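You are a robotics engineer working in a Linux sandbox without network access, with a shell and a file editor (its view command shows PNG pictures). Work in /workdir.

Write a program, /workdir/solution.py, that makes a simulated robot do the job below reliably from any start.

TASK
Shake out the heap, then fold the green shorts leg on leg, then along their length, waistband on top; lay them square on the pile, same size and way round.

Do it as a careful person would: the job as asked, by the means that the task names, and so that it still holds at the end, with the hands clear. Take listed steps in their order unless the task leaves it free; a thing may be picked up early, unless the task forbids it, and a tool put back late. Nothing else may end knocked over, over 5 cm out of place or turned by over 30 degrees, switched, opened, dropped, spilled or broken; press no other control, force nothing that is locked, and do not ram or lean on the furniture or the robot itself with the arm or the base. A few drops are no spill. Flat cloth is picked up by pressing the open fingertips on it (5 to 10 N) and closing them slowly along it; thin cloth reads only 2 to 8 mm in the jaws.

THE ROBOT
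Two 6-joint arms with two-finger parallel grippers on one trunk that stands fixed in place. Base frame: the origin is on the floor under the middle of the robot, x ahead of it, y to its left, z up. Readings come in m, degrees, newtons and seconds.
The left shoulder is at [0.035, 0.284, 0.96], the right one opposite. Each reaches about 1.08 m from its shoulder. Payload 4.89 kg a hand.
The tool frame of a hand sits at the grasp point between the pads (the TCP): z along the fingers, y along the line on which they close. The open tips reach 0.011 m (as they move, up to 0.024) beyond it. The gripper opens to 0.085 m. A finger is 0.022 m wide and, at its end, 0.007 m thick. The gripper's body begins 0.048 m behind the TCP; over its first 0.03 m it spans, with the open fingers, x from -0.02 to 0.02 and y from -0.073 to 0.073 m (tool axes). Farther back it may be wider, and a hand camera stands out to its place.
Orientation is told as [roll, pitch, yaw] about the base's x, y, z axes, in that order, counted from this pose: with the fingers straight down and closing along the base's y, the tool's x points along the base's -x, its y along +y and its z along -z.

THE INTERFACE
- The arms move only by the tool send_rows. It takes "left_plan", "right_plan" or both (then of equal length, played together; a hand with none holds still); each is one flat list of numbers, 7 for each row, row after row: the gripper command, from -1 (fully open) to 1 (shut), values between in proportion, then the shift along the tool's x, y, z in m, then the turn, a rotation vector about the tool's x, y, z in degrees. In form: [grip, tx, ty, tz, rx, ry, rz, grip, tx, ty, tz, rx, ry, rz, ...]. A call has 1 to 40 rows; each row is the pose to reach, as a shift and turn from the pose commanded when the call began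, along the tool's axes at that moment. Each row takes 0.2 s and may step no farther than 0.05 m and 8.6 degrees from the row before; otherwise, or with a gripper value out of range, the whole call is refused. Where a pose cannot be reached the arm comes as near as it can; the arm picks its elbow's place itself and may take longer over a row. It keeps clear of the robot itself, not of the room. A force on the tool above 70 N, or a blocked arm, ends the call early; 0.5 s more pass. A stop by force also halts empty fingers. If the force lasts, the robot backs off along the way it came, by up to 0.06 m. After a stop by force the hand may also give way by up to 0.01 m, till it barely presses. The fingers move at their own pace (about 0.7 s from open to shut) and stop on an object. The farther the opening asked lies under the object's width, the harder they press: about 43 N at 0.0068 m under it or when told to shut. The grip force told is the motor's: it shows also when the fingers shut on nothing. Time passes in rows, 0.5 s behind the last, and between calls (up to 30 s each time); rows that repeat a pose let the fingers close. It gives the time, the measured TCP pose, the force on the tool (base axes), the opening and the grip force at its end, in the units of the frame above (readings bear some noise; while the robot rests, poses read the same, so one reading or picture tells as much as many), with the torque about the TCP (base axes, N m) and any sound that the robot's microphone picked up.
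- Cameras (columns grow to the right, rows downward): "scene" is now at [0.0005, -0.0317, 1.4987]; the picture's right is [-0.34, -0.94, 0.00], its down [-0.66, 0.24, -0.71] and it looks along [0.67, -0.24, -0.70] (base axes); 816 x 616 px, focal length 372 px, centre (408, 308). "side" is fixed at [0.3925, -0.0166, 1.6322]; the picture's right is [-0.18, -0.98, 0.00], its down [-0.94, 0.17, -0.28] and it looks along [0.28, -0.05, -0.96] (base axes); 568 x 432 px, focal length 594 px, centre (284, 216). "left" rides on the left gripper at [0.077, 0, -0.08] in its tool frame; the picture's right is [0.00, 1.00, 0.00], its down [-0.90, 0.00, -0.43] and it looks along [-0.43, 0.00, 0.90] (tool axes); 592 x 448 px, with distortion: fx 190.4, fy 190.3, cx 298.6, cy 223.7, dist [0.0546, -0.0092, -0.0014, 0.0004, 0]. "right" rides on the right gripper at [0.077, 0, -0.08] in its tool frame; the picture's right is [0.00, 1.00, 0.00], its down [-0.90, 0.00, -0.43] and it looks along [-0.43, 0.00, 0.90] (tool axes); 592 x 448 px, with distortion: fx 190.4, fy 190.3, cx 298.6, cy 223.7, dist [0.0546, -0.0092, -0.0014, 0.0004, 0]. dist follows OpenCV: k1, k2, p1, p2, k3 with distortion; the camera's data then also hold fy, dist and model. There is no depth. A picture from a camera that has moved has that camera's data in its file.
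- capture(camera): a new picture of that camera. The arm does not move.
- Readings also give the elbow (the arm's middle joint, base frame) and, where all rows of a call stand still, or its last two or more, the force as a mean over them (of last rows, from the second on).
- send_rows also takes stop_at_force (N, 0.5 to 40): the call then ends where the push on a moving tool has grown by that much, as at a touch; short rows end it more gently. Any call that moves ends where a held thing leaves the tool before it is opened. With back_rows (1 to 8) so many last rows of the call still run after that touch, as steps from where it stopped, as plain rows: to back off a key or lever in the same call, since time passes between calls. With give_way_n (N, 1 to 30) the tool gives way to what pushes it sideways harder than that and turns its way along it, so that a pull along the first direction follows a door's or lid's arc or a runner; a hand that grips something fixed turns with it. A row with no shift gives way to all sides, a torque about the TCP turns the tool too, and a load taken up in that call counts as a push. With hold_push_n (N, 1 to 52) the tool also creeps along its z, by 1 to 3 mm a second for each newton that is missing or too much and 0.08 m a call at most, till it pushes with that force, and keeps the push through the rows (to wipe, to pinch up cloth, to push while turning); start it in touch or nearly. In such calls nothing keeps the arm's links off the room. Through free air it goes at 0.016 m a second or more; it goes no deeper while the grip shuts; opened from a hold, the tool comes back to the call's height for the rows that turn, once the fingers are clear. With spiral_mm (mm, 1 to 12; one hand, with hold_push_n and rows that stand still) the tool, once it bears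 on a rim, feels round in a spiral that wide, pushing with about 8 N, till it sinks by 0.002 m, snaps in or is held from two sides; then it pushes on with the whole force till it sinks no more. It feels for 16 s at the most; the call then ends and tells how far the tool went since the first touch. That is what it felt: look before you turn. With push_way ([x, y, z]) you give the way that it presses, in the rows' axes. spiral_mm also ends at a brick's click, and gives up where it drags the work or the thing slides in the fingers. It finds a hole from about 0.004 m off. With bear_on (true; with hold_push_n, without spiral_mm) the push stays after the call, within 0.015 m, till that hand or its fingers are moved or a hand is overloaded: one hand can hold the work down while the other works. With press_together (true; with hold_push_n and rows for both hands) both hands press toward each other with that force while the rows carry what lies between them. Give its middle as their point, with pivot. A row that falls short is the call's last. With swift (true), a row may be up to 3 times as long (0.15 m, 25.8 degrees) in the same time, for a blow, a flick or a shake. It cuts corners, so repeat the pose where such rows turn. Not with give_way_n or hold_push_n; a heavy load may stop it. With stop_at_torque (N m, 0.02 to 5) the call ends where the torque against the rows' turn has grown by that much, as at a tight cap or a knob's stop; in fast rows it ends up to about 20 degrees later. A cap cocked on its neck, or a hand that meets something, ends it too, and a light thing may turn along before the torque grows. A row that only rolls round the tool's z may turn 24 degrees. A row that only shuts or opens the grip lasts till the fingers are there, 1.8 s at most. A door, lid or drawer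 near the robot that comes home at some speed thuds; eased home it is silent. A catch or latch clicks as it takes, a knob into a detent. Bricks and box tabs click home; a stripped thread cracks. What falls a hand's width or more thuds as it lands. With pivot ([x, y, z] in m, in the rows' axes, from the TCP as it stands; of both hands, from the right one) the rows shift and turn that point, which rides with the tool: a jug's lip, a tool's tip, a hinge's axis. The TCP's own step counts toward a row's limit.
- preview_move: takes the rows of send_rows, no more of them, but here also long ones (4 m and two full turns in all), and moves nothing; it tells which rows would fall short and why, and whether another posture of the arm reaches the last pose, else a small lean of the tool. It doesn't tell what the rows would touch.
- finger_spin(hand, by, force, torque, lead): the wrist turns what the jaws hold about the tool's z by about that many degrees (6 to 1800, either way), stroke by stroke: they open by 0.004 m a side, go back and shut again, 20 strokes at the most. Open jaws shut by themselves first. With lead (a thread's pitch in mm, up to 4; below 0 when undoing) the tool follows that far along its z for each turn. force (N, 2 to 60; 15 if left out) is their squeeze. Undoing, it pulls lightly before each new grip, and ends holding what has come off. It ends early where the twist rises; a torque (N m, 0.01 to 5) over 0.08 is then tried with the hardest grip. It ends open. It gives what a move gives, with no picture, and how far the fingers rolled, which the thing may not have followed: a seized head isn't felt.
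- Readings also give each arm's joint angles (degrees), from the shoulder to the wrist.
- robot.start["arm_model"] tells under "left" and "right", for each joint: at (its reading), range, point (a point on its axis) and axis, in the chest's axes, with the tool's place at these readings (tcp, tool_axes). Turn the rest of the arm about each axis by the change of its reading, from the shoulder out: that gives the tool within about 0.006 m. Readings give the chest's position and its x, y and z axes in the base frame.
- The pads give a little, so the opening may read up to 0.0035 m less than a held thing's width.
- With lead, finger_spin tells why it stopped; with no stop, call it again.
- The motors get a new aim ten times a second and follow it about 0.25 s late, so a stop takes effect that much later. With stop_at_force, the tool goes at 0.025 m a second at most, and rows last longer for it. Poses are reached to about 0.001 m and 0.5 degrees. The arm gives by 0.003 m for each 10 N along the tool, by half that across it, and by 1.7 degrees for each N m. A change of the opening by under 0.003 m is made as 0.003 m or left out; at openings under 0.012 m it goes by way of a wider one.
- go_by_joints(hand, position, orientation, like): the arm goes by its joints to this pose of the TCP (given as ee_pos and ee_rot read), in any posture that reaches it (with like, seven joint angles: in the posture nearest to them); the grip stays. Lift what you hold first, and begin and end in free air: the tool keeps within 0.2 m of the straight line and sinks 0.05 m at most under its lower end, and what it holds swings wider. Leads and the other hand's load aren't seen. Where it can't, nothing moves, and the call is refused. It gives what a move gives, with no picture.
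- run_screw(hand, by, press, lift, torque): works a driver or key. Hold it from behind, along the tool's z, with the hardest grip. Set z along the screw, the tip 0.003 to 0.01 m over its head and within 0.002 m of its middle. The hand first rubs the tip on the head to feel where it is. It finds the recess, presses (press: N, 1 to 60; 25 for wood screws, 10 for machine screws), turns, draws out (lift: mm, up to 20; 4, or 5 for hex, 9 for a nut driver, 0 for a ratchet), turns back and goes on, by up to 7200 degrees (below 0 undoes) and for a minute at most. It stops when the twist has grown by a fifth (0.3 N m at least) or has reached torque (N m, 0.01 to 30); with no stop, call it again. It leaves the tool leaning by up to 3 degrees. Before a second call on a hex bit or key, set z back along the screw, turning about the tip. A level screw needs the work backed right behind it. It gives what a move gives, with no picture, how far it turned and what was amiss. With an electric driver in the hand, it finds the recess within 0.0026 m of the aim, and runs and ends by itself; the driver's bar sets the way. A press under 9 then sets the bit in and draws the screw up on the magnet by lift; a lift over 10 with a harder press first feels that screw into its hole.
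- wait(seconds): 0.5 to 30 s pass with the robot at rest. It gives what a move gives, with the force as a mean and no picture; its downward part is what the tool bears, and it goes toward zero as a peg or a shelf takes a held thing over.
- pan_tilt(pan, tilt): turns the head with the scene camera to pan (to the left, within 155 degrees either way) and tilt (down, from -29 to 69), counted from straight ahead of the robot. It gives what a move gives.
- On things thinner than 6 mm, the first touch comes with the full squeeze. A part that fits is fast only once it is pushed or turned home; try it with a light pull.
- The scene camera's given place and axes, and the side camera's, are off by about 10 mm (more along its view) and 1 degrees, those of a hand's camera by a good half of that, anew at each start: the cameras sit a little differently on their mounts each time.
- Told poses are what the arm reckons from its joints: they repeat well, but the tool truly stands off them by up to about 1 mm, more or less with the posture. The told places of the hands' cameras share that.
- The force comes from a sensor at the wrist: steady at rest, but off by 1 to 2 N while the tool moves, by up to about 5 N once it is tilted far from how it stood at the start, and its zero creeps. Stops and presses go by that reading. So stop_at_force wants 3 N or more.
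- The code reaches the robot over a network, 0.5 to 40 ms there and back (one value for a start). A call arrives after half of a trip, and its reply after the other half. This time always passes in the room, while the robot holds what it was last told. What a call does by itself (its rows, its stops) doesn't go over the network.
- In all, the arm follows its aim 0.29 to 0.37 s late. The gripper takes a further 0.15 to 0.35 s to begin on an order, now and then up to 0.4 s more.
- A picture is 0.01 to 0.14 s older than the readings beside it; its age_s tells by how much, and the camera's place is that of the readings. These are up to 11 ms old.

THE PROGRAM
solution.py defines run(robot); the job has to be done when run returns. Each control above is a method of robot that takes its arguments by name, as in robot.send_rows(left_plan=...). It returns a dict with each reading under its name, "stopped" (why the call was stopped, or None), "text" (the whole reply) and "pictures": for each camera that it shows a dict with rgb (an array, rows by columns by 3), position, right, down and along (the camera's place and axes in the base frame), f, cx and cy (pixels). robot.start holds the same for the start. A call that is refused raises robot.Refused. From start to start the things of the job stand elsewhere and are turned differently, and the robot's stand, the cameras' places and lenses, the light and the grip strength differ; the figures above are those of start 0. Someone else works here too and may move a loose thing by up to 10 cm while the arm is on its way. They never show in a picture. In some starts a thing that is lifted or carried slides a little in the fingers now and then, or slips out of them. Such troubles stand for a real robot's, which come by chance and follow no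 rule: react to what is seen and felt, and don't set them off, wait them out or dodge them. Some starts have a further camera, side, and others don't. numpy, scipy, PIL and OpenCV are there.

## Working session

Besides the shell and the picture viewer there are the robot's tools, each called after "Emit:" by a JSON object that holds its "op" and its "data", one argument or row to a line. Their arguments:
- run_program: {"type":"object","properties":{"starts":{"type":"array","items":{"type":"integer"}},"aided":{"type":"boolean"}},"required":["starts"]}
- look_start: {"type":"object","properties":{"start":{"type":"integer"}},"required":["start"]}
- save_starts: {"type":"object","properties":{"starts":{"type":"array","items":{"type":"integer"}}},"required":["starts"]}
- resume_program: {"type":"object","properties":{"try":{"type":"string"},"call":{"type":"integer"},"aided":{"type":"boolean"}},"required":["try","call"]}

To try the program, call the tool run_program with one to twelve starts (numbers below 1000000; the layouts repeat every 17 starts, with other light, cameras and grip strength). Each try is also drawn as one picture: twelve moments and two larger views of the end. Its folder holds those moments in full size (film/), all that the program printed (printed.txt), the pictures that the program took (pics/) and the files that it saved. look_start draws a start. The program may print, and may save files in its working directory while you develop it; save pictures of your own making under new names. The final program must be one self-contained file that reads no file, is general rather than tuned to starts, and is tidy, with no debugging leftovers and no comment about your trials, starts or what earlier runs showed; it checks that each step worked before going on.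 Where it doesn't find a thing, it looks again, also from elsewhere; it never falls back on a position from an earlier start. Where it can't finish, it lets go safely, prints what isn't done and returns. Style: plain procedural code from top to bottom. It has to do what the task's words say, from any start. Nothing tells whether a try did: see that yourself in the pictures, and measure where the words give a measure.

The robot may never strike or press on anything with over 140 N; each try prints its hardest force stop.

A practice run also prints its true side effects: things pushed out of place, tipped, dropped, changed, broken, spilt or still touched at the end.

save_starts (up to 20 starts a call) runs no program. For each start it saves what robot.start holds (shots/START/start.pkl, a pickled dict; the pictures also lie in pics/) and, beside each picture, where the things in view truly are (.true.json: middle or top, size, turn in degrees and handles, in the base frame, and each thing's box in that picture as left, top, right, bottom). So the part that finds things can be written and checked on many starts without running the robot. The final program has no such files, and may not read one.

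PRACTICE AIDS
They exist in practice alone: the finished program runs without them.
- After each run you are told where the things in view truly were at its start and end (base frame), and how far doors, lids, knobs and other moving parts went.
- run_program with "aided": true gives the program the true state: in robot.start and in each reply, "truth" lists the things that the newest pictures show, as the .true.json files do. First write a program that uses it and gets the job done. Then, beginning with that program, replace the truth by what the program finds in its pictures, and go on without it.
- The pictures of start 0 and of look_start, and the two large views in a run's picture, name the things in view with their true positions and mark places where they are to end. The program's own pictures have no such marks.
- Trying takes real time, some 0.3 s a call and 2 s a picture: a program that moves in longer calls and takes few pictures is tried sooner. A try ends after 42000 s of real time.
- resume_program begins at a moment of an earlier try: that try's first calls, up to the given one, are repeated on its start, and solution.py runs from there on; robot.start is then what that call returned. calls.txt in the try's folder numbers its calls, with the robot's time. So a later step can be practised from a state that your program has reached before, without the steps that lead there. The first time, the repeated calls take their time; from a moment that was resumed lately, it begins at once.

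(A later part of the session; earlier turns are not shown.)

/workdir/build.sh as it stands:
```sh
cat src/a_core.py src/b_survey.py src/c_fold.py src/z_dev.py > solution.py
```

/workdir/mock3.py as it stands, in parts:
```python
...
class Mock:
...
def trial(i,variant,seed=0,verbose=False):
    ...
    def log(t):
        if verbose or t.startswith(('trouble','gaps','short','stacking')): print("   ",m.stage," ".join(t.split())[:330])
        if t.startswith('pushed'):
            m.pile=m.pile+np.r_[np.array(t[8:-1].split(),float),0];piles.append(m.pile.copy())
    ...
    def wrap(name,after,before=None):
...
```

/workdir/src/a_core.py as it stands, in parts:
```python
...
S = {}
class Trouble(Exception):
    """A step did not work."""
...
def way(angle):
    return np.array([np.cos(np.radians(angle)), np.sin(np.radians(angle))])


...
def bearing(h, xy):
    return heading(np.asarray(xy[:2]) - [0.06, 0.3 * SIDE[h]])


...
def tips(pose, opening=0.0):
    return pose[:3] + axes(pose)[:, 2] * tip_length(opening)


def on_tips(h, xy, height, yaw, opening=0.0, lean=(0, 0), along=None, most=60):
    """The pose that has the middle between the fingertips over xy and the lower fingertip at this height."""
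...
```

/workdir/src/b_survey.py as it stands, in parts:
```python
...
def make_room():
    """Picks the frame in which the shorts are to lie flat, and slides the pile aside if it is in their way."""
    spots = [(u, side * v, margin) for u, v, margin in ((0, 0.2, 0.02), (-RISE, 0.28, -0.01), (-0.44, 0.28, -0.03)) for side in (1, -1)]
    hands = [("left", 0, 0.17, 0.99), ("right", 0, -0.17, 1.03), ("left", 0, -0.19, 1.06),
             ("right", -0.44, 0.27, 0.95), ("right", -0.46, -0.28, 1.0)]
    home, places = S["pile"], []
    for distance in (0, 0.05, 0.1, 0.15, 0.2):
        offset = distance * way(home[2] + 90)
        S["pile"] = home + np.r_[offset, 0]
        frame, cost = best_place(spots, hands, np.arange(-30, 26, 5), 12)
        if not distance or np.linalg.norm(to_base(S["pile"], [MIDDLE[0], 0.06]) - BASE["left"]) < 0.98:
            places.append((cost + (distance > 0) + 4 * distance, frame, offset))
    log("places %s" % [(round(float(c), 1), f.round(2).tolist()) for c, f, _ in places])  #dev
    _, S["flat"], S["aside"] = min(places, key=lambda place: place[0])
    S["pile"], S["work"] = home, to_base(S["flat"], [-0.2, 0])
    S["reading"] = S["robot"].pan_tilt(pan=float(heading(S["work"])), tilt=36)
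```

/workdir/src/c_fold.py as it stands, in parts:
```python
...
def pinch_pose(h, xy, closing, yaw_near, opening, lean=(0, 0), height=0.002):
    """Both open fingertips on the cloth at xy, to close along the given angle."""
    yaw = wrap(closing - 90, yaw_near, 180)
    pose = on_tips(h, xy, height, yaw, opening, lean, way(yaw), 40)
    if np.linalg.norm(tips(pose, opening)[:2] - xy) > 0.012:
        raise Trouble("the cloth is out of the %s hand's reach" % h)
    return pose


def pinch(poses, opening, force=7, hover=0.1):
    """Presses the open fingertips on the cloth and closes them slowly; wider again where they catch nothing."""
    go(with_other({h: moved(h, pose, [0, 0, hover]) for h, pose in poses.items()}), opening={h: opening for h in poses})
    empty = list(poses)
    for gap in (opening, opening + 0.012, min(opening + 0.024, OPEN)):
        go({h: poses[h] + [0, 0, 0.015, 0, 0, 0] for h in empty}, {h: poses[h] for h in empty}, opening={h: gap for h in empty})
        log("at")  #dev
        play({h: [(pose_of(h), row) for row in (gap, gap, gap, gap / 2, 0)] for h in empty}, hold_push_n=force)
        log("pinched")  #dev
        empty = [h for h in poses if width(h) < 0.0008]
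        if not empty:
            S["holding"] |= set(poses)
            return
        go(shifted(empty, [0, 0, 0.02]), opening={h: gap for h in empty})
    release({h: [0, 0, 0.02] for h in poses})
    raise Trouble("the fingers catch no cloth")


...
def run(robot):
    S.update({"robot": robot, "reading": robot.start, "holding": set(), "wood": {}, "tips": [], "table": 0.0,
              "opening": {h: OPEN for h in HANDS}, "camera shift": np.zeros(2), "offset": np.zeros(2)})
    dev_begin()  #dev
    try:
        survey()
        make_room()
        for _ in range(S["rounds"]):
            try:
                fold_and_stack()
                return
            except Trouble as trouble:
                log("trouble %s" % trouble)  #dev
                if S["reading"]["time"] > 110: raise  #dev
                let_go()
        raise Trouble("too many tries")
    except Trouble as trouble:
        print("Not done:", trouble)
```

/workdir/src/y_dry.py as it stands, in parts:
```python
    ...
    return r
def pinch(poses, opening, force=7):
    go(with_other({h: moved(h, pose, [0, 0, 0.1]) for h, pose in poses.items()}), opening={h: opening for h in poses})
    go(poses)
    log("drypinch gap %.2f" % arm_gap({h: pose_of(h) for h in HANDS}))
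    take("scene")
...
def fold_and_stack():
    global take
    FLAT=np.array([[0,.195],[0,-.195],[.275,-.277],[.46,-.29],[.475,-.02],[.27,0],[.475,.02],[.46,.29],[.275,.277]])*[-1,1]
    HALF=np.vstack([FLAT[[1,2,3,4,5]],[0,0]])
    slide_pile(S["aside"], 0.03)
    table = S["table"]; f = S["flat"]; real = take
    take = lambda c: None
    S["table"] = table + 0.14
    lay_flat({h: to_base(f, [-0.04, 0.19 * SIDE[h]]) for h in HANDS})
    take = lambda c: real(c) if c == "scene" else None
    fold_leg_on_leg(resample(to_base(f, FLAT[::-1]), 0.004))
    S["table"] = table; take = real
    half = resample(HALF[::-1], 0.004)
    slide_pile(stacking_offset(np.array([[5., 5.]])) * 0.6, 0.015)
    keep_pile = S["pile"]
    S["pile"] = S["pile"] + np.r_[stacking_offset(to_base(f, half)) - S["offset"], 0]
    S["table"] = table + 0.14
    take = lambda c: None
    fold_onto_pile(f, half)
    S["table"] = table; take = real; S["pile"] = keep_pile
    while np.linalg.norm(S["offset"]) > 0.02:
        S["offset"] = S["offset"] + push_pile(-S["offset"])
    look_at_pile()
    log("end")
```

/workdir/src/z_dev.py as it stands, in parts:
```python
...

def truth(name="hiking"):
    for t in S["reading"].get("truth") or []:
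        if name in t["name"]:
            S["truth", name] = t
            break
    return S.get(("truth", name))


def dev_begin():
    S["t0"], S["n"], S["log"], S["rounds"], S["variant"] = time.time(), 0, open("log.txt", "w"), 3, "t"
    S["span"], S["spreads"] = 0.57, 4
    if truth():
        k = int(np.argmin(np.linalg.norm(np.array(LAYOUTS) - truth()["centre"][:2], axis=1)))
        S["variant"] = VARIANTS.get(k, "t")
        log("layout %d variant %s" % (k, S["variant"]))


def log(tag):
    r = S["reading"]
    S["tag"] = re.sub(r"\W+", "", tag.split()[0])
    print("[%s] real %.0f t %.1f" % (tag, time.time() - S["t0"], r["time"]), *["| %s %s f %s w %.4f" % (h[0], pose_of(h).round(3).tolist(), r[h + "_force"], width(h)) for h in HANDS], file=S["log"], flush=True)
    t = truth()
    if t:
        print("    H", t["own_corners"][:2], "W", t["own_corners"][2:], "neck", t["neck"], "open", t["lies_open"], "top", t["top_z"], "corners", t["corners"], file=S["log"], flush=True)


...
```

View /workdir/tmp/a.png

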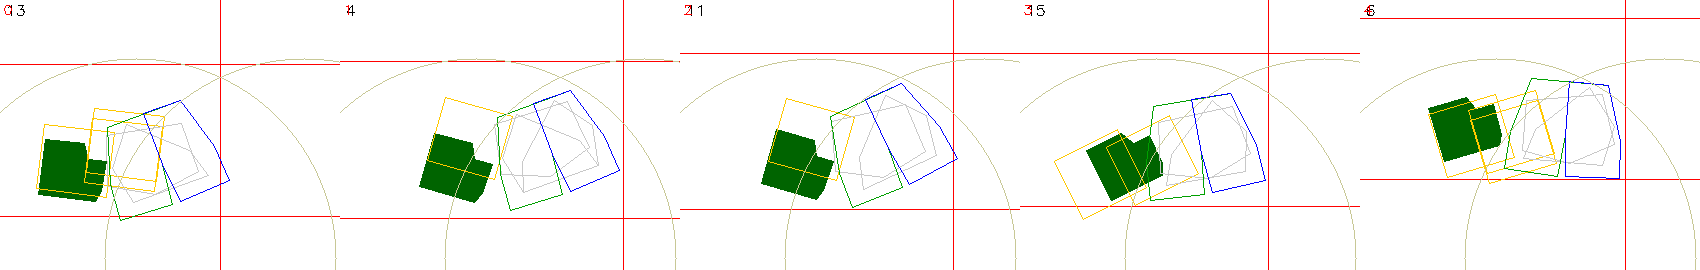

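```bash
cd /workdir; sed -i 's/("right", -0.44, 0.27, 0.95)/("right", -0.44, 0.27, 1.04)/; s/np.arange(-30, 26, 5), 12)/np.arange(-30, 26, 5), 5)/' src/b_survey.py; sed -i "s/'stacking'))/'stacking','fold plan'))/" mock3.py; sh build.sh; (python mock3.py 0,1,2,3,5,7,8,9 t > tmp/m1.txt 2>&1 & (sleep 3;python mock3.py 4,6,10,11,12,13,14,15,16 tyr > tmp/m2.txt 2>&1); wait); cat tmp/m1.txt tmp/m2.txt | cut -c1-230
```

```text
    fold_leg_on_leg fold plan [0.008, 0.035, 0.035, 0.035]
    look stacking cost 0.20
0 t t 200 calls 94 [16, 16, 29, 33, 97, 18, 13, 17] flat [0.92 0.1  5.  ] aside 0.00 offset [0. 0.] gaps {'fold_leg': 0.04}
    open_up trouble the cloth is out of the right hand's reach
Not done: too many tries
1 t t 111 calls 52 [15, 12, 29, 22] flat [0.95 0.17 0.  ] aside 0.15 offset [0.04 0.15] gaps {}
    fold_leg_on_leg fold plan [-0.003, 0.035, 0.035, 0.035]
    look stacking cost 0.06
2 t t 211 calls 99 [16, 28, 29, 33, 97, 19, 13, 17] flat [0.96 0.08 0.  ] aside 0.20 offset [0. 0.] gaps {'fold_leg': 0.04}
    fold_leg_on_leg fold plan [-0.007, 0.023, 0.035, 0.035]
    look stacking cost 0.09
3 t t 211 calls 99 [15, 29, 30, 33, 96, 19, 13, 17] flat [0.94 0.08 0.  ] aside 0.20 offset [-0.  0.] gaps {}
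    fold_leg_on_leg fold plan [0.008, 0.035, 0.035, 0.035]
    look stacking cost 0.15
5 t t 199 calls 94 [15, 15, 29, 33, 97, 19, 13, 18] flat [0.91 0.07 0.  ] aside 0.00 offset [0. 0.] gaps {'fold_leg': 0.04}
    fold_leg_on_leg fold plan [-0.01, 0.018, 0.035, 0.035]
    look stacking cost 0.23
7 t t 224 calls 104 [15, 42, 30, 33, 97, 19, 13, 18] flat [0.94 0.11 0.  ] aside 0.15 offset [ 0. -0.] gaps {'fold_leg': 0.04}
    fold_leg_on_leg fold plan [0.02, 0.035, 0.035, 0.035]
    look stacking cost 0.18
8 t t 201 calls 94 [16, 15, 30, 33, 97, 18, 13, 18] flat [0.91 0.   0.  ] aside 0.00 offset [0. 0.] gaps {}
    fold_leg_on_leg fold plan [-0.01, 0.019, 0.035, 0.035]
    look stacking cost 0.11
9 t t 210 calls 99 [16, 28, 29, 33, 96, 19, 13, 17] flat [0.94 0.1  0.  ] aside 0.20 offset [ 0. -0.] gaps {'fold_leg': 0.05}
    fold_leg_on_leg fold plan [0.035, 0.035, 0.035, 0.035]
    look stacking cost 0.26
4 tyr t 202 calls 94 [16, 14, 30, 33, 96, 19, 13, 18] flat [ 0.83  0.13 20.  ] aside 0.00 offset [ 0. -0.] gaps {'fold_ont': 0.02}
    fold_leg_on_leg fold plan [-0.024, 0.02, 0.035, 0.035]
    look stacking cost 0.42
6 tyr t 222 calls 103 [15, 31, 30, 33, 97, 19, 13, 17] flat [ 0.95  0.06 -5.  ] aside 0.00 offset [0. 0.] gaps {'fold_leg': 0.04}
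    fold_leg_on_leg fold plan [0.035, 0.035, 0.035, 0.035]
    look stacking cost 0.12
10 tyr t 210 calls 99 [17, 28, 29, 32, 94, 19, 13, 17] flat [ 0.77  0.   25.  ] aside 0.15 offset [0. 0.] gaps {}
    fold_leg_on_leg fold plan [0.035, 0.035, 0.035, 0.035]
    look stacking cost 0.23
11 tyr t 202 calls 94 [16, 14, 30, 33, 95, 19, 13, 18] flat [ 0.85  0.17 25.  ] aside 0.00 offset [0. 0.] gaps {'fold_ont': 0.02}
    fold_leg_on_leg fold plan [0.035, 0.035, 0.035, 0.035]
    look stacking cost 0.20
12 tyr t 201 calls 94 [16, 15, 30, 33, 97, 19, 13, 18] flat [ 0.86  0.01 25.  ] aside 0.00 offset [ 0. -0.] gaps {}
    fold_leg_on_leg fold plan [-0.011, 0.001, 0.016, 0.035]
    look stacking cost 0.99
13 tyr t 221 calls 105 [16, 27, 30, 33, 96, 19, 13, 17] flat [0.76 0.31 5.  ] aside 0.00 offset [0. 0.] gaps {'fold_leg': 0.03, 'fold_ont': 0.02}
    fold_leg_on_leg fold plan [0.028, 0.035, 0.035, 0.035]
    look stacking cost 0.42
14 tyr t 236 calls 109 [16, 43, 30, 34, 98, 19, 13, 17] flat [0.99 0.15 0.  ] aside 0.15 offset [0. 0.] gaps {}
    fold_leg_on_leg fold plan [-0.01, 0.021, 0.032, 0.035]
    look stacking cost 0.33
15 tyr t 212 calls 99 [15, 28, 30, 33, 97, 19, 13, 17] flat [0.92 0.19 0.  ] aside 0.15 offset [-0. -0.] gaps {}
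    fold_leg_on_leg fold plan [0.032, 0.035, 0.035, 0.035]
    look stacking cost 0.24
16 tyr t 213 calls 99 [15, 27, 30, 33, 98, 19, 13, 17] flat [0.99 0.15 0.  ] aside 0.10 offset [0. 0.] gaps {}
```

View /workdir/tmp/a.png

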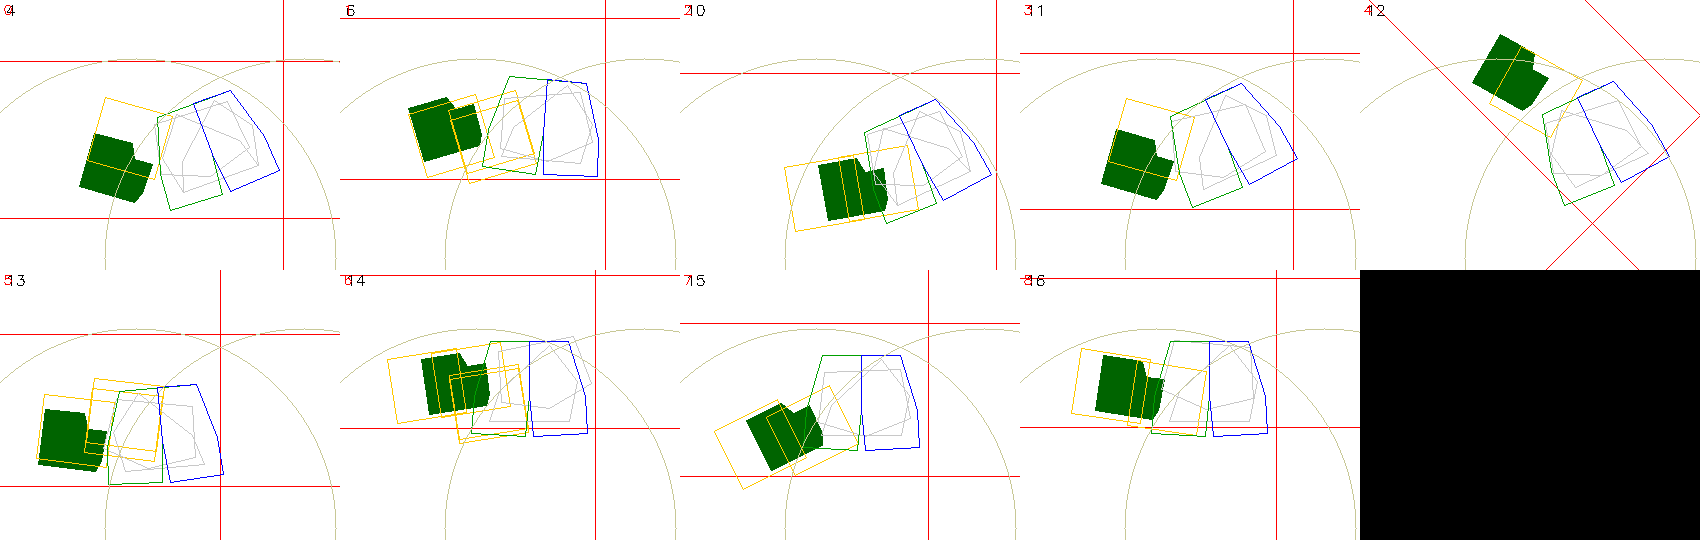

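```bash
cd /workdir; python - <<'E'
s=open('src/c_fold.py').read()
old=s[s.index('    yaw = wrap(closing - 90, yaw_near, 180)'):s.index('def pinch(')]
new='''    wanted = wrap(closing - 90, yaw_near, 180)
    for yaw in np.linspace(wanted, wrap(bearing(h, xy), wanted, 180), 5):
        pose = on_tips(h, xy, height, yaw, opening, lean, way(yaw), 42)
        if np.linalg.norm(tips(pose, opening)[:2] - xy) < 0.012:
            return pose
    raise Trouble("the cloth is out of the %s hand's reach" % h)


'''
s=s.replace(old,new)
open('src/c_fold.py','w').write(s)
s=open('src/b_survey.py').read()
s=s.replace("np.arange(-30, 26, 5), 5)","np.arange(-30, 26, 5), 7)")
open('src/b_survey.py','w').write(s)
s=open('src/y_dry.py').read()
s=s.replace("table + 0.14","table + 0.07").replace("def pinch(poses, opening, force=7):","def pinch(poses, opening, force=7, hover=0.1):").replace("[0, 0, 0.1]) for h, pose in poses","[0, 0, hover]) for h, pose in poses")
open('src/y_dry.py','w').write(s)
s=open('src/z_dev.py').read()
import re
s=re.sub(r'VARIANTS = .*','VARIANTS = {0: "t", 1: "ngy", 2: "tvy", 3: "trg", 4: "tn", 5: "vg", 7: "tgy", 10: "tvr", 12: "ry", 13: "tvn", 14: "tng", 16: "g"}',s)
open('src/z_dev.py','w').write(s)
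E
sh build.sh; python mock3.py 1,13 t | cut -c1-200; cat src/a_core.py src/b_survey.py src/c_fold.py src/z_dev.py src/y_dry.py | sed 's/open("log.txt", "w"), 3,/open("log.txt", "w"), 1,/' > solution.py
```

```text
    fold_leg_on_leg fold plan [-0.013, 0.013, 0.022, 0.035]
    look stacking cost 0.10
1 t t 209 calls 99 [15, 27, 29, 33, 96, 19, 13, 17] flat [0.95 0.17 0.  ] aside 0.15 offset [0. 0.] gaps {'fold_ont': 0.04}
    fold_leg_on_leg fold plan [-0.016, -0.004, 0.01, 0.035]
    look stacking cost 1.20
13 t t 221 calls 105 [16, 27, 30, 33, 96, 19, 13, 17] flat [ 0.78  0.34 10.  ] aside 0.00 offset [0. 0.] gaps {'fold_leg': 0.04, 'fold_ont': 0.02}
```

Emit:
{"op": "run_program", "data": {
  "starts": [1,2,3,4,6,7,11,13,14,15,16,12],
  "aided": true
}}

```text
start 1: the program ran to its end; ended at 121 s after 57 calls; force stops 0; side effects: none; picture: runs/015_start1/film.png
truly, at the start (base frame, m): green hiking shorts middle [0.767, 0.003, 0.773], its own corners (two of the hem, then the upper outer ends) [[0.72, 0.015, 0.741], [0.721, -0.102, 0.741], [0.829, -0.121, 0.745], [0.861, 0.027, 0.743]], the middle of its top edge [0.785, -0.074, 0.741], 19% lying open; folded green shorts middle [0.671, 0.523, 0.773], turned -104.0 degrees; folded green shorts middle [0.671, 0.534, 0.757], turned -107.0 degrees; pile board middle [0.676, 0.528, 0.744], turned -105.0 degrees
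truly, at the end (base frame, m): green hiking shorts middle [0.767, 0.003, 0.773], its own corners (two of the hem, then the upper outer ends) [[0.72, 0.015, 0.741], [0.721, -0.102, 0.741], [0.829, -0.121, 0.745], [0.861, 0.027, 0.743]], the middle of its top edge [0.785, -0.074, 0.741], 19% lying open; folded green shorts middle [0.671, 0.524, 0.773], turned -104.0 degrees; folded green shorts middle [0.671, 0.535, 0.757], turned -107.0 degrees; pile board middle [0.676, 0.528, 0.744], turned -105.0 degrees

start 2: the program ran to its end; ended at 123 s after 57 calls; force stops 0; side effects: none; picture: runs/015_start2/film.png
truly, at the start (base frame, m): green hiking shorts middle [0.792, -0.047, 0.773], its own corners (two of the hem, then the upper outer ends) [[0.751, -0.021, 0.741], [0.713, -0.132, 0.741], [0.809, -0.185, 0.745], [0.888, -0.057, 0.743]], the middle of its top edge [0.783, -0.127, 0.741], 19% lying open; folded green shorts middle [0.751, 0.352, 0.773], turned -97.0 degrees; folded green shorts middle [0.744, 0.359, 0.757], turned -99.0 degrees; pile board middle [0.755, 0.357, 0.744], turned -98.0 degrees
truly, at the end (base frame, m): green hiking shorts middle [0.792, -0.047, 0.773], its own corners (two of the hem, then the upper outer ends) [[0.751, -0.021, 0.741], [0.713, -0.132, 0.741], [0.809, -0.185, 0.745], [0.888, -0.057, 0.743]], the middle of its top edge [0.783, -0.127, 0.741], 19% lying open; folded green shorts middle [0.751, 0.354, 0.773], turned -96.0 degrees; folded green shorts middle [0.744, 0.361, 0.757], turned -98.0 degrees; pile board middle [0.755, 0.359, 0.744], turned -97.0 degrees

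start 3: the program ran to its end; ended at 122 s after 57 calls; force stops 0; side effects: none; picture: runs/015_start3/film.png
truly, at the start (base frame, m): green hiking shorts middle [0.692, -0.054, 0.773], its own corners (two of the hem, then the upper outer ends) [[0.652, -0.026, 0.741], [0.611, -0.136, 0.741], [0.705, -0.192, 0.745], [0.788, -0.066, 0.743]], the middle of its top edge [0.681, -0.133, 0.741], 19% lying open; folded green shorts middle [0.663, 0.394, 0.773], turned -78.0 degrees; folded green shorts middle [0.657, 0.399, 0.757], turned -80.0 degrees; pile board middle [0.665, 0.4, 0.744], turned -79.0 degrees
truly, at the end (base frame, m): green hiking shorts middle [0.692, -0.054, 0.773], its own corners (two of the hem, then the upper outer ends) [[0.652, -0.026, 0.741], [0.611, -0.136, 0.741], [0.705, -0.192, 0.744], [0.788, -0.066, 0.743]], the middle of its top edge [0.681, -0.133, 0.741], 19% lying open; folded green shorts middle [0.663, 0.389, 0.773], turned -78.0 degrees; folded green shorts middle [0.658, 0.394, 0.757], turned -80.0 degrees; pile board middle [0.666, 0.395, 0.744], turned -79.0 degrees

start 4: the program ran to its end; ended at 114 s after 51 calls; force stops 0; side effects: none; picture: runs/015_start4/film.png
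truly, at the start (base frame, m): green hiking shorts middle [0.499, -0.086, 0.773], its own corners (two of the hem, then the upper outer ends) [[0.451, -0.086, 0.741], [0.48, -0.2, 0.741], [0.589, -0.192, 0.745], [0.585, -0.041, 0.743]], the middle of its top edge [0.536, -0.157, 0.741], 19% lying open
truly, at the end (base frame, m): green hiking shorts middle [0.499, -0.086, 0.773], its own corners (two of the hem, then the upper outer ends) [[0.451, -0.086, 0.741], [0.48, -0.2, 0.741], [0.589, -0.192, 0.745], [0.585, -0.041, 0.743]], the middle of its top edge [0.536, -0.157, 0.741], 19% lying open; folded green shorts middle [0.493, 0.52, 0.773], turned -105.0 degrees; folded green shorts middle [0.494, 0.532, 0.757], turned -108.0 degrees; pile board middle [0.499, 0.525, 0.744], turned -106.0 degrees

start 6: the program ran to its end; ended at 126 s after 61 calls; force stops 0; side effects: none; picture: runs/015_start6/film.png
truly, at the start (base frame, m): green hiking shorts middle [0.702, 0.03, 0.773], its own corners (two of the hem, then the upper outer ends) [[0.656, 0.047, 0.741], [0.645, -0.07, 0.741], [0.751, -0.1, 0.745], [0.798, 0.044, 0.743]], the middle of its top edge [0.712, -0.049, 0.741], 19% lying open
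truly, at the end (base frame, m): green hiking shorts middle [0.702, 0.03, 0.772], its own corners (two of the hem, then the upper outer ends) [[0.656, 0.047, 0.741], [0.645, -0.07, 0.741], [0.751, -0.1, 0.745], [0.798, 0.044, 0.743]], the middle of its top edge [0.712, -0.049, 0.741], 19% lying open; folded green shorts middle [0.705, 0.555, 0.773], turned -72.0 degrees; folded green shorts middle [0.694, 0.564, 0.757], turned -74.0 degrees; pile board middle [0.707, 0.561, 0.744], turned -73.0 degrees

start 7: the program ran to its end; ended at 122 s after 57 calls; force stops 0; side effects: none; picture: runs/015_start7/film.png
truly, at the start (base frame, m): green hiking shorts middle [0.694, 0.039, 0.773], its own corners (two of the hem, then the upper outer ends) [[0.646, 0.038, 0.741], [0.679, -0.075, 0.741], [0.788, -0.062, 0.745], [0.778, 0.088, 0.743]], the middle of its top edge [0.733, -0.03, 0.741], 19% lying open; folded green shorts middle [0.672, 0.459, 0.773], turned -71.0 degrees; folded green shorts middle [0.66, 0.469, 0.757], turned -74.0 degrees; pile board middle [0.674, 0.466, 0.744], turned -72.0 degrees
truly, at the end (base frame, m): green hiking shorts middle [0.694, 0.04, 0.772], its own corners (two of the hem, then the upper outer ends) [[0.646, 0.038, 0.741], [0.679, -0.075, 0.741], [0.788, -0.062, 0.744], [0.778, 0.088, 0.743]], the middle of its top edge [0.733, -0.03, 0.741], 19% lying open; folded green shorts middle [0.674, 0.446, 0.773], turned -72.0 degrees; folded green shorts middle [0.663, 0.455, 0.757], turned -74.0 degrees; pile board middle [0.676, 0.453, 0.744], turned -73.0 degrees

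start 11: the program ran to its end; ended at 112 s after 51 calls; force stops 0; side effects: none; picture: runs/015_start11/film.png
truly, at the start (base frame, m): green hiking shorts middle [0.51, -0.073, 0.773], its own corners (two of the hem, then the upper outer ends) [[0.462, -0.079, 0.741], [0.507, -0.188, 0.741], [0.615, -0.164, 0.745], [0.589, -0.015, 0.743]], the middle of its top edge [0.556, -0.137, 0.741], 19% lying open; folded green shorts middle [0.52, 0.492, 0.773], turned -106.0 degrees; folded green shorts middle [0.52, 0.503, 0.757], turned -108.0 degrees; pile board middle [0.525, 0.496, 0.744], turned -107.0 degrees
truly, at the end (base frame, m): green hiking shorts middle [0.51, -0.073, 0.773], its own corners (two of the hem, then the upper outer ends) [[0.462, -0.079, 0.741], [0.507, -0.188, 0.741], [0.615, -0.164, 0.745], [0.589, -0.015, 0.743]], the middle of its top edge [0.556, -0.137, 0.741], 19% lying open; folded green shorts middle [0.512, 0.496, 0.773], turned -105.0 degrees; folded green shorts middle [0.513, 0.507, 0.757], turned -108.0 degrees; pile board middle [0.517, 0.5, 0.744], turned -107.0 degrees

start 13: the program ran to its end; ended at 115 s after 51 calls; force stops 0; side effects: none; picture: runs/015_start13/film.png
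truly, at the start (base frame, m): green hiking shorts middle [0.573, 0.204, 0.773], its own corners (two of the hem, then the upper outer ends) [[0.525, 0.194, 0.741], [0.578, 0.089, 0.741], [0.684, 0.121, 0.745], [0.646, 0.267, 0.743]], the middle of its top edge [0.624, 0.143, 0.741], 19% lying open; folded green shorts middle [0.489, 0.74, 0.773], turned -98.0 degrees; folded green shorts middle [0.483, 0.748, 0.757], turned -101.0 degrees; pile board middle [0.493, 0.744, 0.744], turned -99.0 degrees
truly, at the end (base frame, m): green hiking shorts middle [0.572, 0.204, 0.772], its own corners (two of the hem, then the upper outer ends) [[0.525, 0.194, 0.741], [0.579, 0.089, 0.741], [0.684, 0.121, 0.745], [0.646, 0.267, 0.743]], the middle of its top edge [0.624, 0.143, 0.741], 19% lying open; folded green shorts middle [0.487, 0.741, 0.773], turned -95.0 degrees; folded green shorts middle [0.479, 0.748, 0.757], turned -98.0 degrees; pile board middle [0.491, 0.746, 0.744], turned -97.0 degrees

start 14: the program ran to its end; ended at 138 s after 61 calls; force stops 0; side effects: none; picture: runs/015_start14/film.png
truly, at the start (base frame, m): green hiking shorts middle [0.802, 0.126, 0.773], its own corners (two of the hem, then the upper outer ends) [[0.757, 0.144, 0.741], [0.743, 0.027, 0.741], [0.849, -0.004, 0.745], [0.898, 0.138, 0.743]], the middle of its top edge [0.811, 0.047, 0.741], 19% lying open; folded green shorts middle [0.793, 0.517, 0.773], turned -81.0 degrees; folded green shorts middle [0.787, 0.52, 0.757], turned -84.0 degrees; pile board middle [0.796, 0.523, 0.744], turned -82.0 degrees
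truly, at the end (base frame, m): green hiking shorts middle [0.802, 0.126, 0.773], its own corners (two of the hem, then the upper outer ends) [[0.757, 0.144, 0.741], [0.743, 0.027, 0.741], [0.849, -0.004, 0.744], [0.898, 0.138, 0.743]], the middle of its top edge [0.811, 0.047, 0.741], 19% lying open; folded green shorts middle [0.795, 0.518, 0.773], turned -82.0 degrees; folded green shorts middle [0.789, 0.521, 0.757], turned -84.0 degrees; pile board middle [0.798, 0.524, 0.744], turned -83.0 degrees

start 15: the program ran to its end; ended at 123 s after 57 calls; force stops 0; side effects: none; picture: runs/015_start15/film.png
truly, at the start (base frame, m): green hiking shorts middle [0.523, 0.044, 0.773], its own corners (two of the hem, then the upper outer ends) [[0.475, 0.044, 0.741], [0.503, -0.07, 0.741], [0.613, -0.063, 0.745], [0.609, 0.088, 0.743]], the middle of its top edge [0.559, -0.028, 0.741], 19% lying open; folded green shorts middle [0.542, 0.548, 0.773], turned -65.0 degrees; folded green shorts middle [0.525, 0.561, 0.757], turned -67.0 degrees; pile board middle [0.544, 0.554, 0.744], turned -66.0 degrees
truly, at the end (base frame, m): green hiking shorts middle [0.523, 0.044, 0.773], its own corners (two of the hem, then the upper outer ends) [[0.475, 0.044, 0.741], [0.503, -0.07, 0.741], [0.613, -0.063, 0.745], [0.609, 0.088, 0.743]], the middle of its top edge [0.559, -0.028, 0.741], 19% lying open; folded green shorts middle [0.541, 0.547, 0.773], turned -65.0 degrees; folded green shorts middle [0.524, 0.56, 0.757], turned -67.0 degrees; pile board middle [0.542, 0.554, 0.744], turned -66.0 degrees

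start 16: the program ran to its end; ended at 123 s after 57 calls; force stops 0; side effects: none; picture: runs/015_start16/film.png
truly, at the start (base frame, m): green hiking shorts middle [0.781, 0.09, 0.773], its own corners (two of the hem, then the upper outer ends) [[0.741, 0.118, 0.741], [0.699, 0.008, 0.741], [0.793, -0.049, 0.745], [0.877, 0.077, 0.743]], the middle of its top edge [0.77, 0.011, 0.741], 19% lying open; folded green shorts middle [0.754, 0.522, 0.773], turned -98.0 degrees; folded green shorts middle [0.749, 0.53, 0.757], turned -100.0 degrees; pile board middle [0.759, 0.526, 0.744], turned -99.0 degrees
truly, at the end (base frame, m): green hiking shorts middle [0.781, 0.09, 0.773], its own corners (two of the hem, then the upper outer ends) [[0.741, 0.118, 0.741], [0.699, 0.008, 0.741], [0.793, -0.049, 0.744], [0.877, 0.077, 0.743]], the middle of its top edge [0.77, 0.011, 0.741], 19% lying open; folded green shorts middle [0.753, 0.521, 0.773], turned -97.0 degrees; folded green shorts middle [0.746, 0.528, 0.757], turned -99.0 degrees; pile board middle [0.757, 0.526, 0.744], turned -98.0 degrees

start 12: the program ran to its end; ended at 109 s after 51 calls; force stops 0; side effects: none; picture: runs/015_start12/film.png
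truly, at the start (base frame, m): green hiking shorts middle [0.569, -0.062, 0.773], its own corners (two of the hem, then the upper outer ends) [[0.544, -0.021, 0.741], [0.462, -0.105, 0.741], [0.526, -0.194, 0.745], [0.652, -0.111, 0.743]], the middle of its top edge [0.528, -0.13, 0.741], 18% lying open
truly, at the end (base frame, m): green hiking shorts middle [0.569, -0.062, 0.773], its own corners (two of the hem, then the upper outer ends) [[0.544, -0.021, 0.741], [0.462, -0.105, 0.741], [0.526, -0.194, 0.745], [0.652, -0.111, 0.743]], the middle of its top edge [0.528, -0.13, 0.741], 18% lying open; folded green shorts middle [0.963, 0.334, 0.773], turned -117.0 degrees; folded green shorts middle [0.961, 0.348, 0.757], turned -119.0 degrees; pile board middle [0.969, 0.337, 0.744], turned -118.0 degrees
```

```bash
cd /workdir; for s in 1 2 3 4 6 7 11 13 14 15 16 12; do echo == $s $(grep -c "^\[end" runs/015_start$s/log.txt); grep -h "^\[short\|^\[trouble\|^\[gaps\|^\[miss\|^\[fold plan" runs/015_start$s/log.txt | sed 's/time:.*real/ /; s/ f \[[^]]*\] w [0-9.]*//g' | cut -c1-200 | head -6; done
```

```text
== 1 1
[miss 0.001 slow 1.8 gap 0.35   27 t 6.9 | l [0.57, 0.271, 0.83, -0.0, -0.2, 0.2] | r [0.52, -0.461, 1.12, 45.1, -0.0, 0.141]
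[fold plan [-0.034, -0.001, 0.012, 0.035]] real 205 t 56.5 | l [0.937, 0.335, 0.99, -39.993, 4.954, 0.145] | r [0.928, -0.016, 0.992, 40.168, 23.602, 7.407]
[miss 0.001 slow 1.7 gap 0.05   354 t 105.3 | l [0.564, 0.608, 0.889, -104.665, 26.262, -16.717] | r [0.5, 0.382, 0.889, 74.629, 31.229, 0.973]
== 2 1
[miss 0.002 slow 1.9 gap 0.35   26 t 7.2 | l [0.52, 0.386, 1.13, -45.2, -0.0, -0.141] | r [0.6, -0.223, 0.84, 0.1, 0.1, -0.1]
[fold plan [-0.024, 0.014, 0.035, 0.035]] real 210 t 60.1 | l [0.935, 0.256, 0.989, -40.097, 9.754, -0.547] | r [0.93, -0.093, 0.991, 40.13, 14.368, 3.636]
== 3 1
[miss 0.003 slow 2.8 gap 0.36   28 t 8.5 | l [0.782, 0.166, 0.839, 0.1, -0.3, -0.101] | r [0.52, -0.507, 1.131, 45.1, 0.0, 0.0]
[fold plan [-0.03, 0.007, 0.035, 0.035]] real 224 t 64.1 | l [0.916, 0.253, 0.989, -40.097, 5.014, -0.568] | r [0.913, -0.096, 0.99, 40.365, 11.901, 2.855]
== 4 1
[miss 0.002 slow 2.8 gap 0.34   34 t 9.3 | l [0.466, 0.161, 0.84, -0.0, 0.0, -0.1] | r [0.52, -0.55, 1.13, 44.9, -0.071, 0.071]
[fold plan [0.035, 0.035, 0.035, 0.035]] real 187 t 50.6 | l [0.746, 0.284, 0.988, -20.3, -0.069, -0.188] | r [0.868, -0.044, 0.989, 60.265, 9.54, 2.863]
[miss 0.002 slow 1.8 gap 0.36   243 t 67.7 | l [0.553, 0.504, 1.11, -15.6, 0.22, 0.043] | r [0.521, -0.388, 1.101, 45.0, -0.071, -0.071]
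[miss 0.001 slow 1.8 gap 0.14   300 t 81.8 | l [0.58, 0.012, 0.939, -69.866, 4.752, -12.104] | r [0.656, -0.196, 0.937, 110.023, -4.636, 12.147]
[miss 0.004 slow 0.3 gap 0.45   366 t 104.0 | l [0.776, 0.41, 0.907, 164.693, -3.902, 1.275] | r [0.516, -0.389, 1.102, 44.6, 0.07, -0.071]
== 6 1
[miss 0.001 slow 1.8 gap 0.35   24 t 6.9 | l [0.552, 0.279, 0.84, -0.1, -0.0, -0.1] | r [0.52, -0.431, 1.13, 45.0, -0.141, 0.283]
[fold plan [-0.051, -0.013, 0.016, 0.035]] real 162 t 46.0 | l [0.939, 0.238, 0.988, -44.961, 7.419, -0.647] | r [0.908, -0.11, 0.991, 35.277, 9.702, 1.883]
== 7 1
[miss 0.001 slow 2.8 gap 0.42   29 t 8.1 | l [0.841, 0.228, 0.81, -0.1, -0.0, -0.1] | r [0.52, -0.422, 1.099, 45.1, -0.283, 0.282]
[fold plan [-0.041, -0.002, 0.024, 0.035]] real 238 t 61.0 | l [0.912, 0.294, 0.988, -40.3, 0.065, 0.076] | r [0.91, -0.058, 0.991, 40.224, 14.438, 3.725]
== 11 1
[miss 0.001 slow 2.7 gap 0.34   34 t 9.1 | l [0.49, 0.199, 0.831, 0.0, -0.1, -0.1] | r [0.52, -0.531, 1.12, 45.0, -0.071, 0.071]
[fold plan [0.035, 0.035, 0.035, 0.035]] real 187 t 50.5 | l [0.745, 0.316, 0.99, -15.2, 0.263, -0.175] | r [0.886, 0.001, 0.992, 65.086, 14.214, 5.265]
== 13 1
[miss 0.001 slow 1.9 gap 0.42   29 t 7.7 | l [0.557, 0.434, 0.821, -0.0, -0.1, 0.1] | r [0.52, -0.256, 1.11, 45.0, -0.071, 0.071]
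[fold plan [-0.03, -0.009, 0.001, 0.033]] real 166 t 47.3 | l [0.724, 0.497, 0.989, -29.7, -0.136, -0.037] | r [0.783, 0.153, 0.99, 50.102, 12.725, 7.891]
[miss 0.001 slow 3.5 gap 0.48   227 t 68.1 | l [0.542, 0.735, 1.111, -8.7, -0.099, 0.015] | r [0.52, -0.249, 1.102, 45.2, 0.071, -0.07]
[miss 0.002 slow 2.8 gap 0.14   293 t 86.0 | l [0.514, 0.258, 0.938, -79.977, 2.439, -12.669] | r [0.551, 0.04, 0.938, 100.046, -2.672, 12.831]
== 14 1
[miss 0.002 slow 2.7 gap 0.31   32 t 8.2 | l [0.521, 0.573, 1.11, -45.2, -0.07, 0.071] | r [0.646, -0.078, 0.82, 0.0, 0.0, -0.2]
[fold plan [-0.012, 0.023, 0.023, 0.035]] real 240 t 64.2 | l [0.961, 0.325, 0.991, -39.854, 10.116, 0.232] | r [0.956, -0.027, 0.994, 40.375, 26.324, 7.895]
== 15 1
[miss 0.002 slow 1.9 gap 0.35   27 t 7.0 | l [0.568, 0.281, 0.85, 0.0, 0.0, 0.1] | r [0.521, -0.41, 1.14, 44.9, -0.141, 0.0]
[fold plan [-0.018, 0.004, 0.024, 0.035]] real 228 t 60.5 | l [0.859, 0.372, 0.989, -35.0, -0.057, -0.082] | r [0.884, 0.024, 0.989, 45.131, 18.221, 7.341]
== 16 1
[miss 0.002 slow 1.9 gap 0.38   28 t 7.2 | l [0.646, 0.293, 0.84, -0.0, 0.0, 0.0] | r [0.52, -0.356, 1.131, 45.0, -0.141, -0.141]
[fold plan [0.022, 0.035, 0.035, 0.035]] real 223 t 59.9 | l [0.964, 0.337, 0.991, -40.091, 9.696, 0.159] | r [0.956, -0.017, 0.992, 40.065, 26.117, 8.031]
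== 12 1
[miss 0.001 slow 2.8 gap 0.39   32 t 9.5 | l [0.52, 0.376, 1.1, -44.7, -0.212, 0.07] | r [0.624, -0.314, 0.81, -0.1, -0.2, 0.1]
[fold plan [0.035, 0.035, 0.035, 0.035]] real 177 t 49.7 | l [0.763, 0.168, 0.988, -15.1, -0.026, -0.097] | r [0.91, -0.152, 0.987, 64.829, 9.481, 1.419]
```

```bash
cd /workdir; python - <<'E'
s=open('src/z_dev.py').read()
s=s.replace("""    t = truth()
    if t:
        print("    H",""","""    if r["time"] > S.get("cap", 275) and tag.startswith(("spread", "shaken")): raise Cap()
    t = truth()
    if t:
        print("    H",""").replace("def truth(","class Cap(Exception): pass\n\n\ndef truth(")
s=s.replace('S["span"], S["spreads"] = 0.57, 4','S["span"], S["spreads"], S["cap"] = 0.57, 4, 195')
open('src/z_dev.py','w').write(s)
s=open('src/c_fold.py').read()
s=s.replace("""        print("Not done:", trouble)
""","""        print("Not done:", trouble)
    except Cap: print("cap")  #dev
""")
open('src/c_fold.py','w').write(s)
E
sh build.sh; python mock3.py 2 t | cut -c1-200; tail -5 src/c_fold.py
```

```text
    fold_leg_on_leg fold plan [-0.009, 0.031, 0.035, 0.035]
    look stacking cost 0.06
2 t t 211 calls 99 [16, 28, 29, 33, 97, 19, 13, 17] flat [0.96 0.08 0.  ] aside 0.20 offset [0. 0.] gaps {}
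                let_go()
        raise Trouble("too many tries")
    except Trouble as trouble:
        print("Not done:", trouble)
    except Cap: print("cap")  #dev
```

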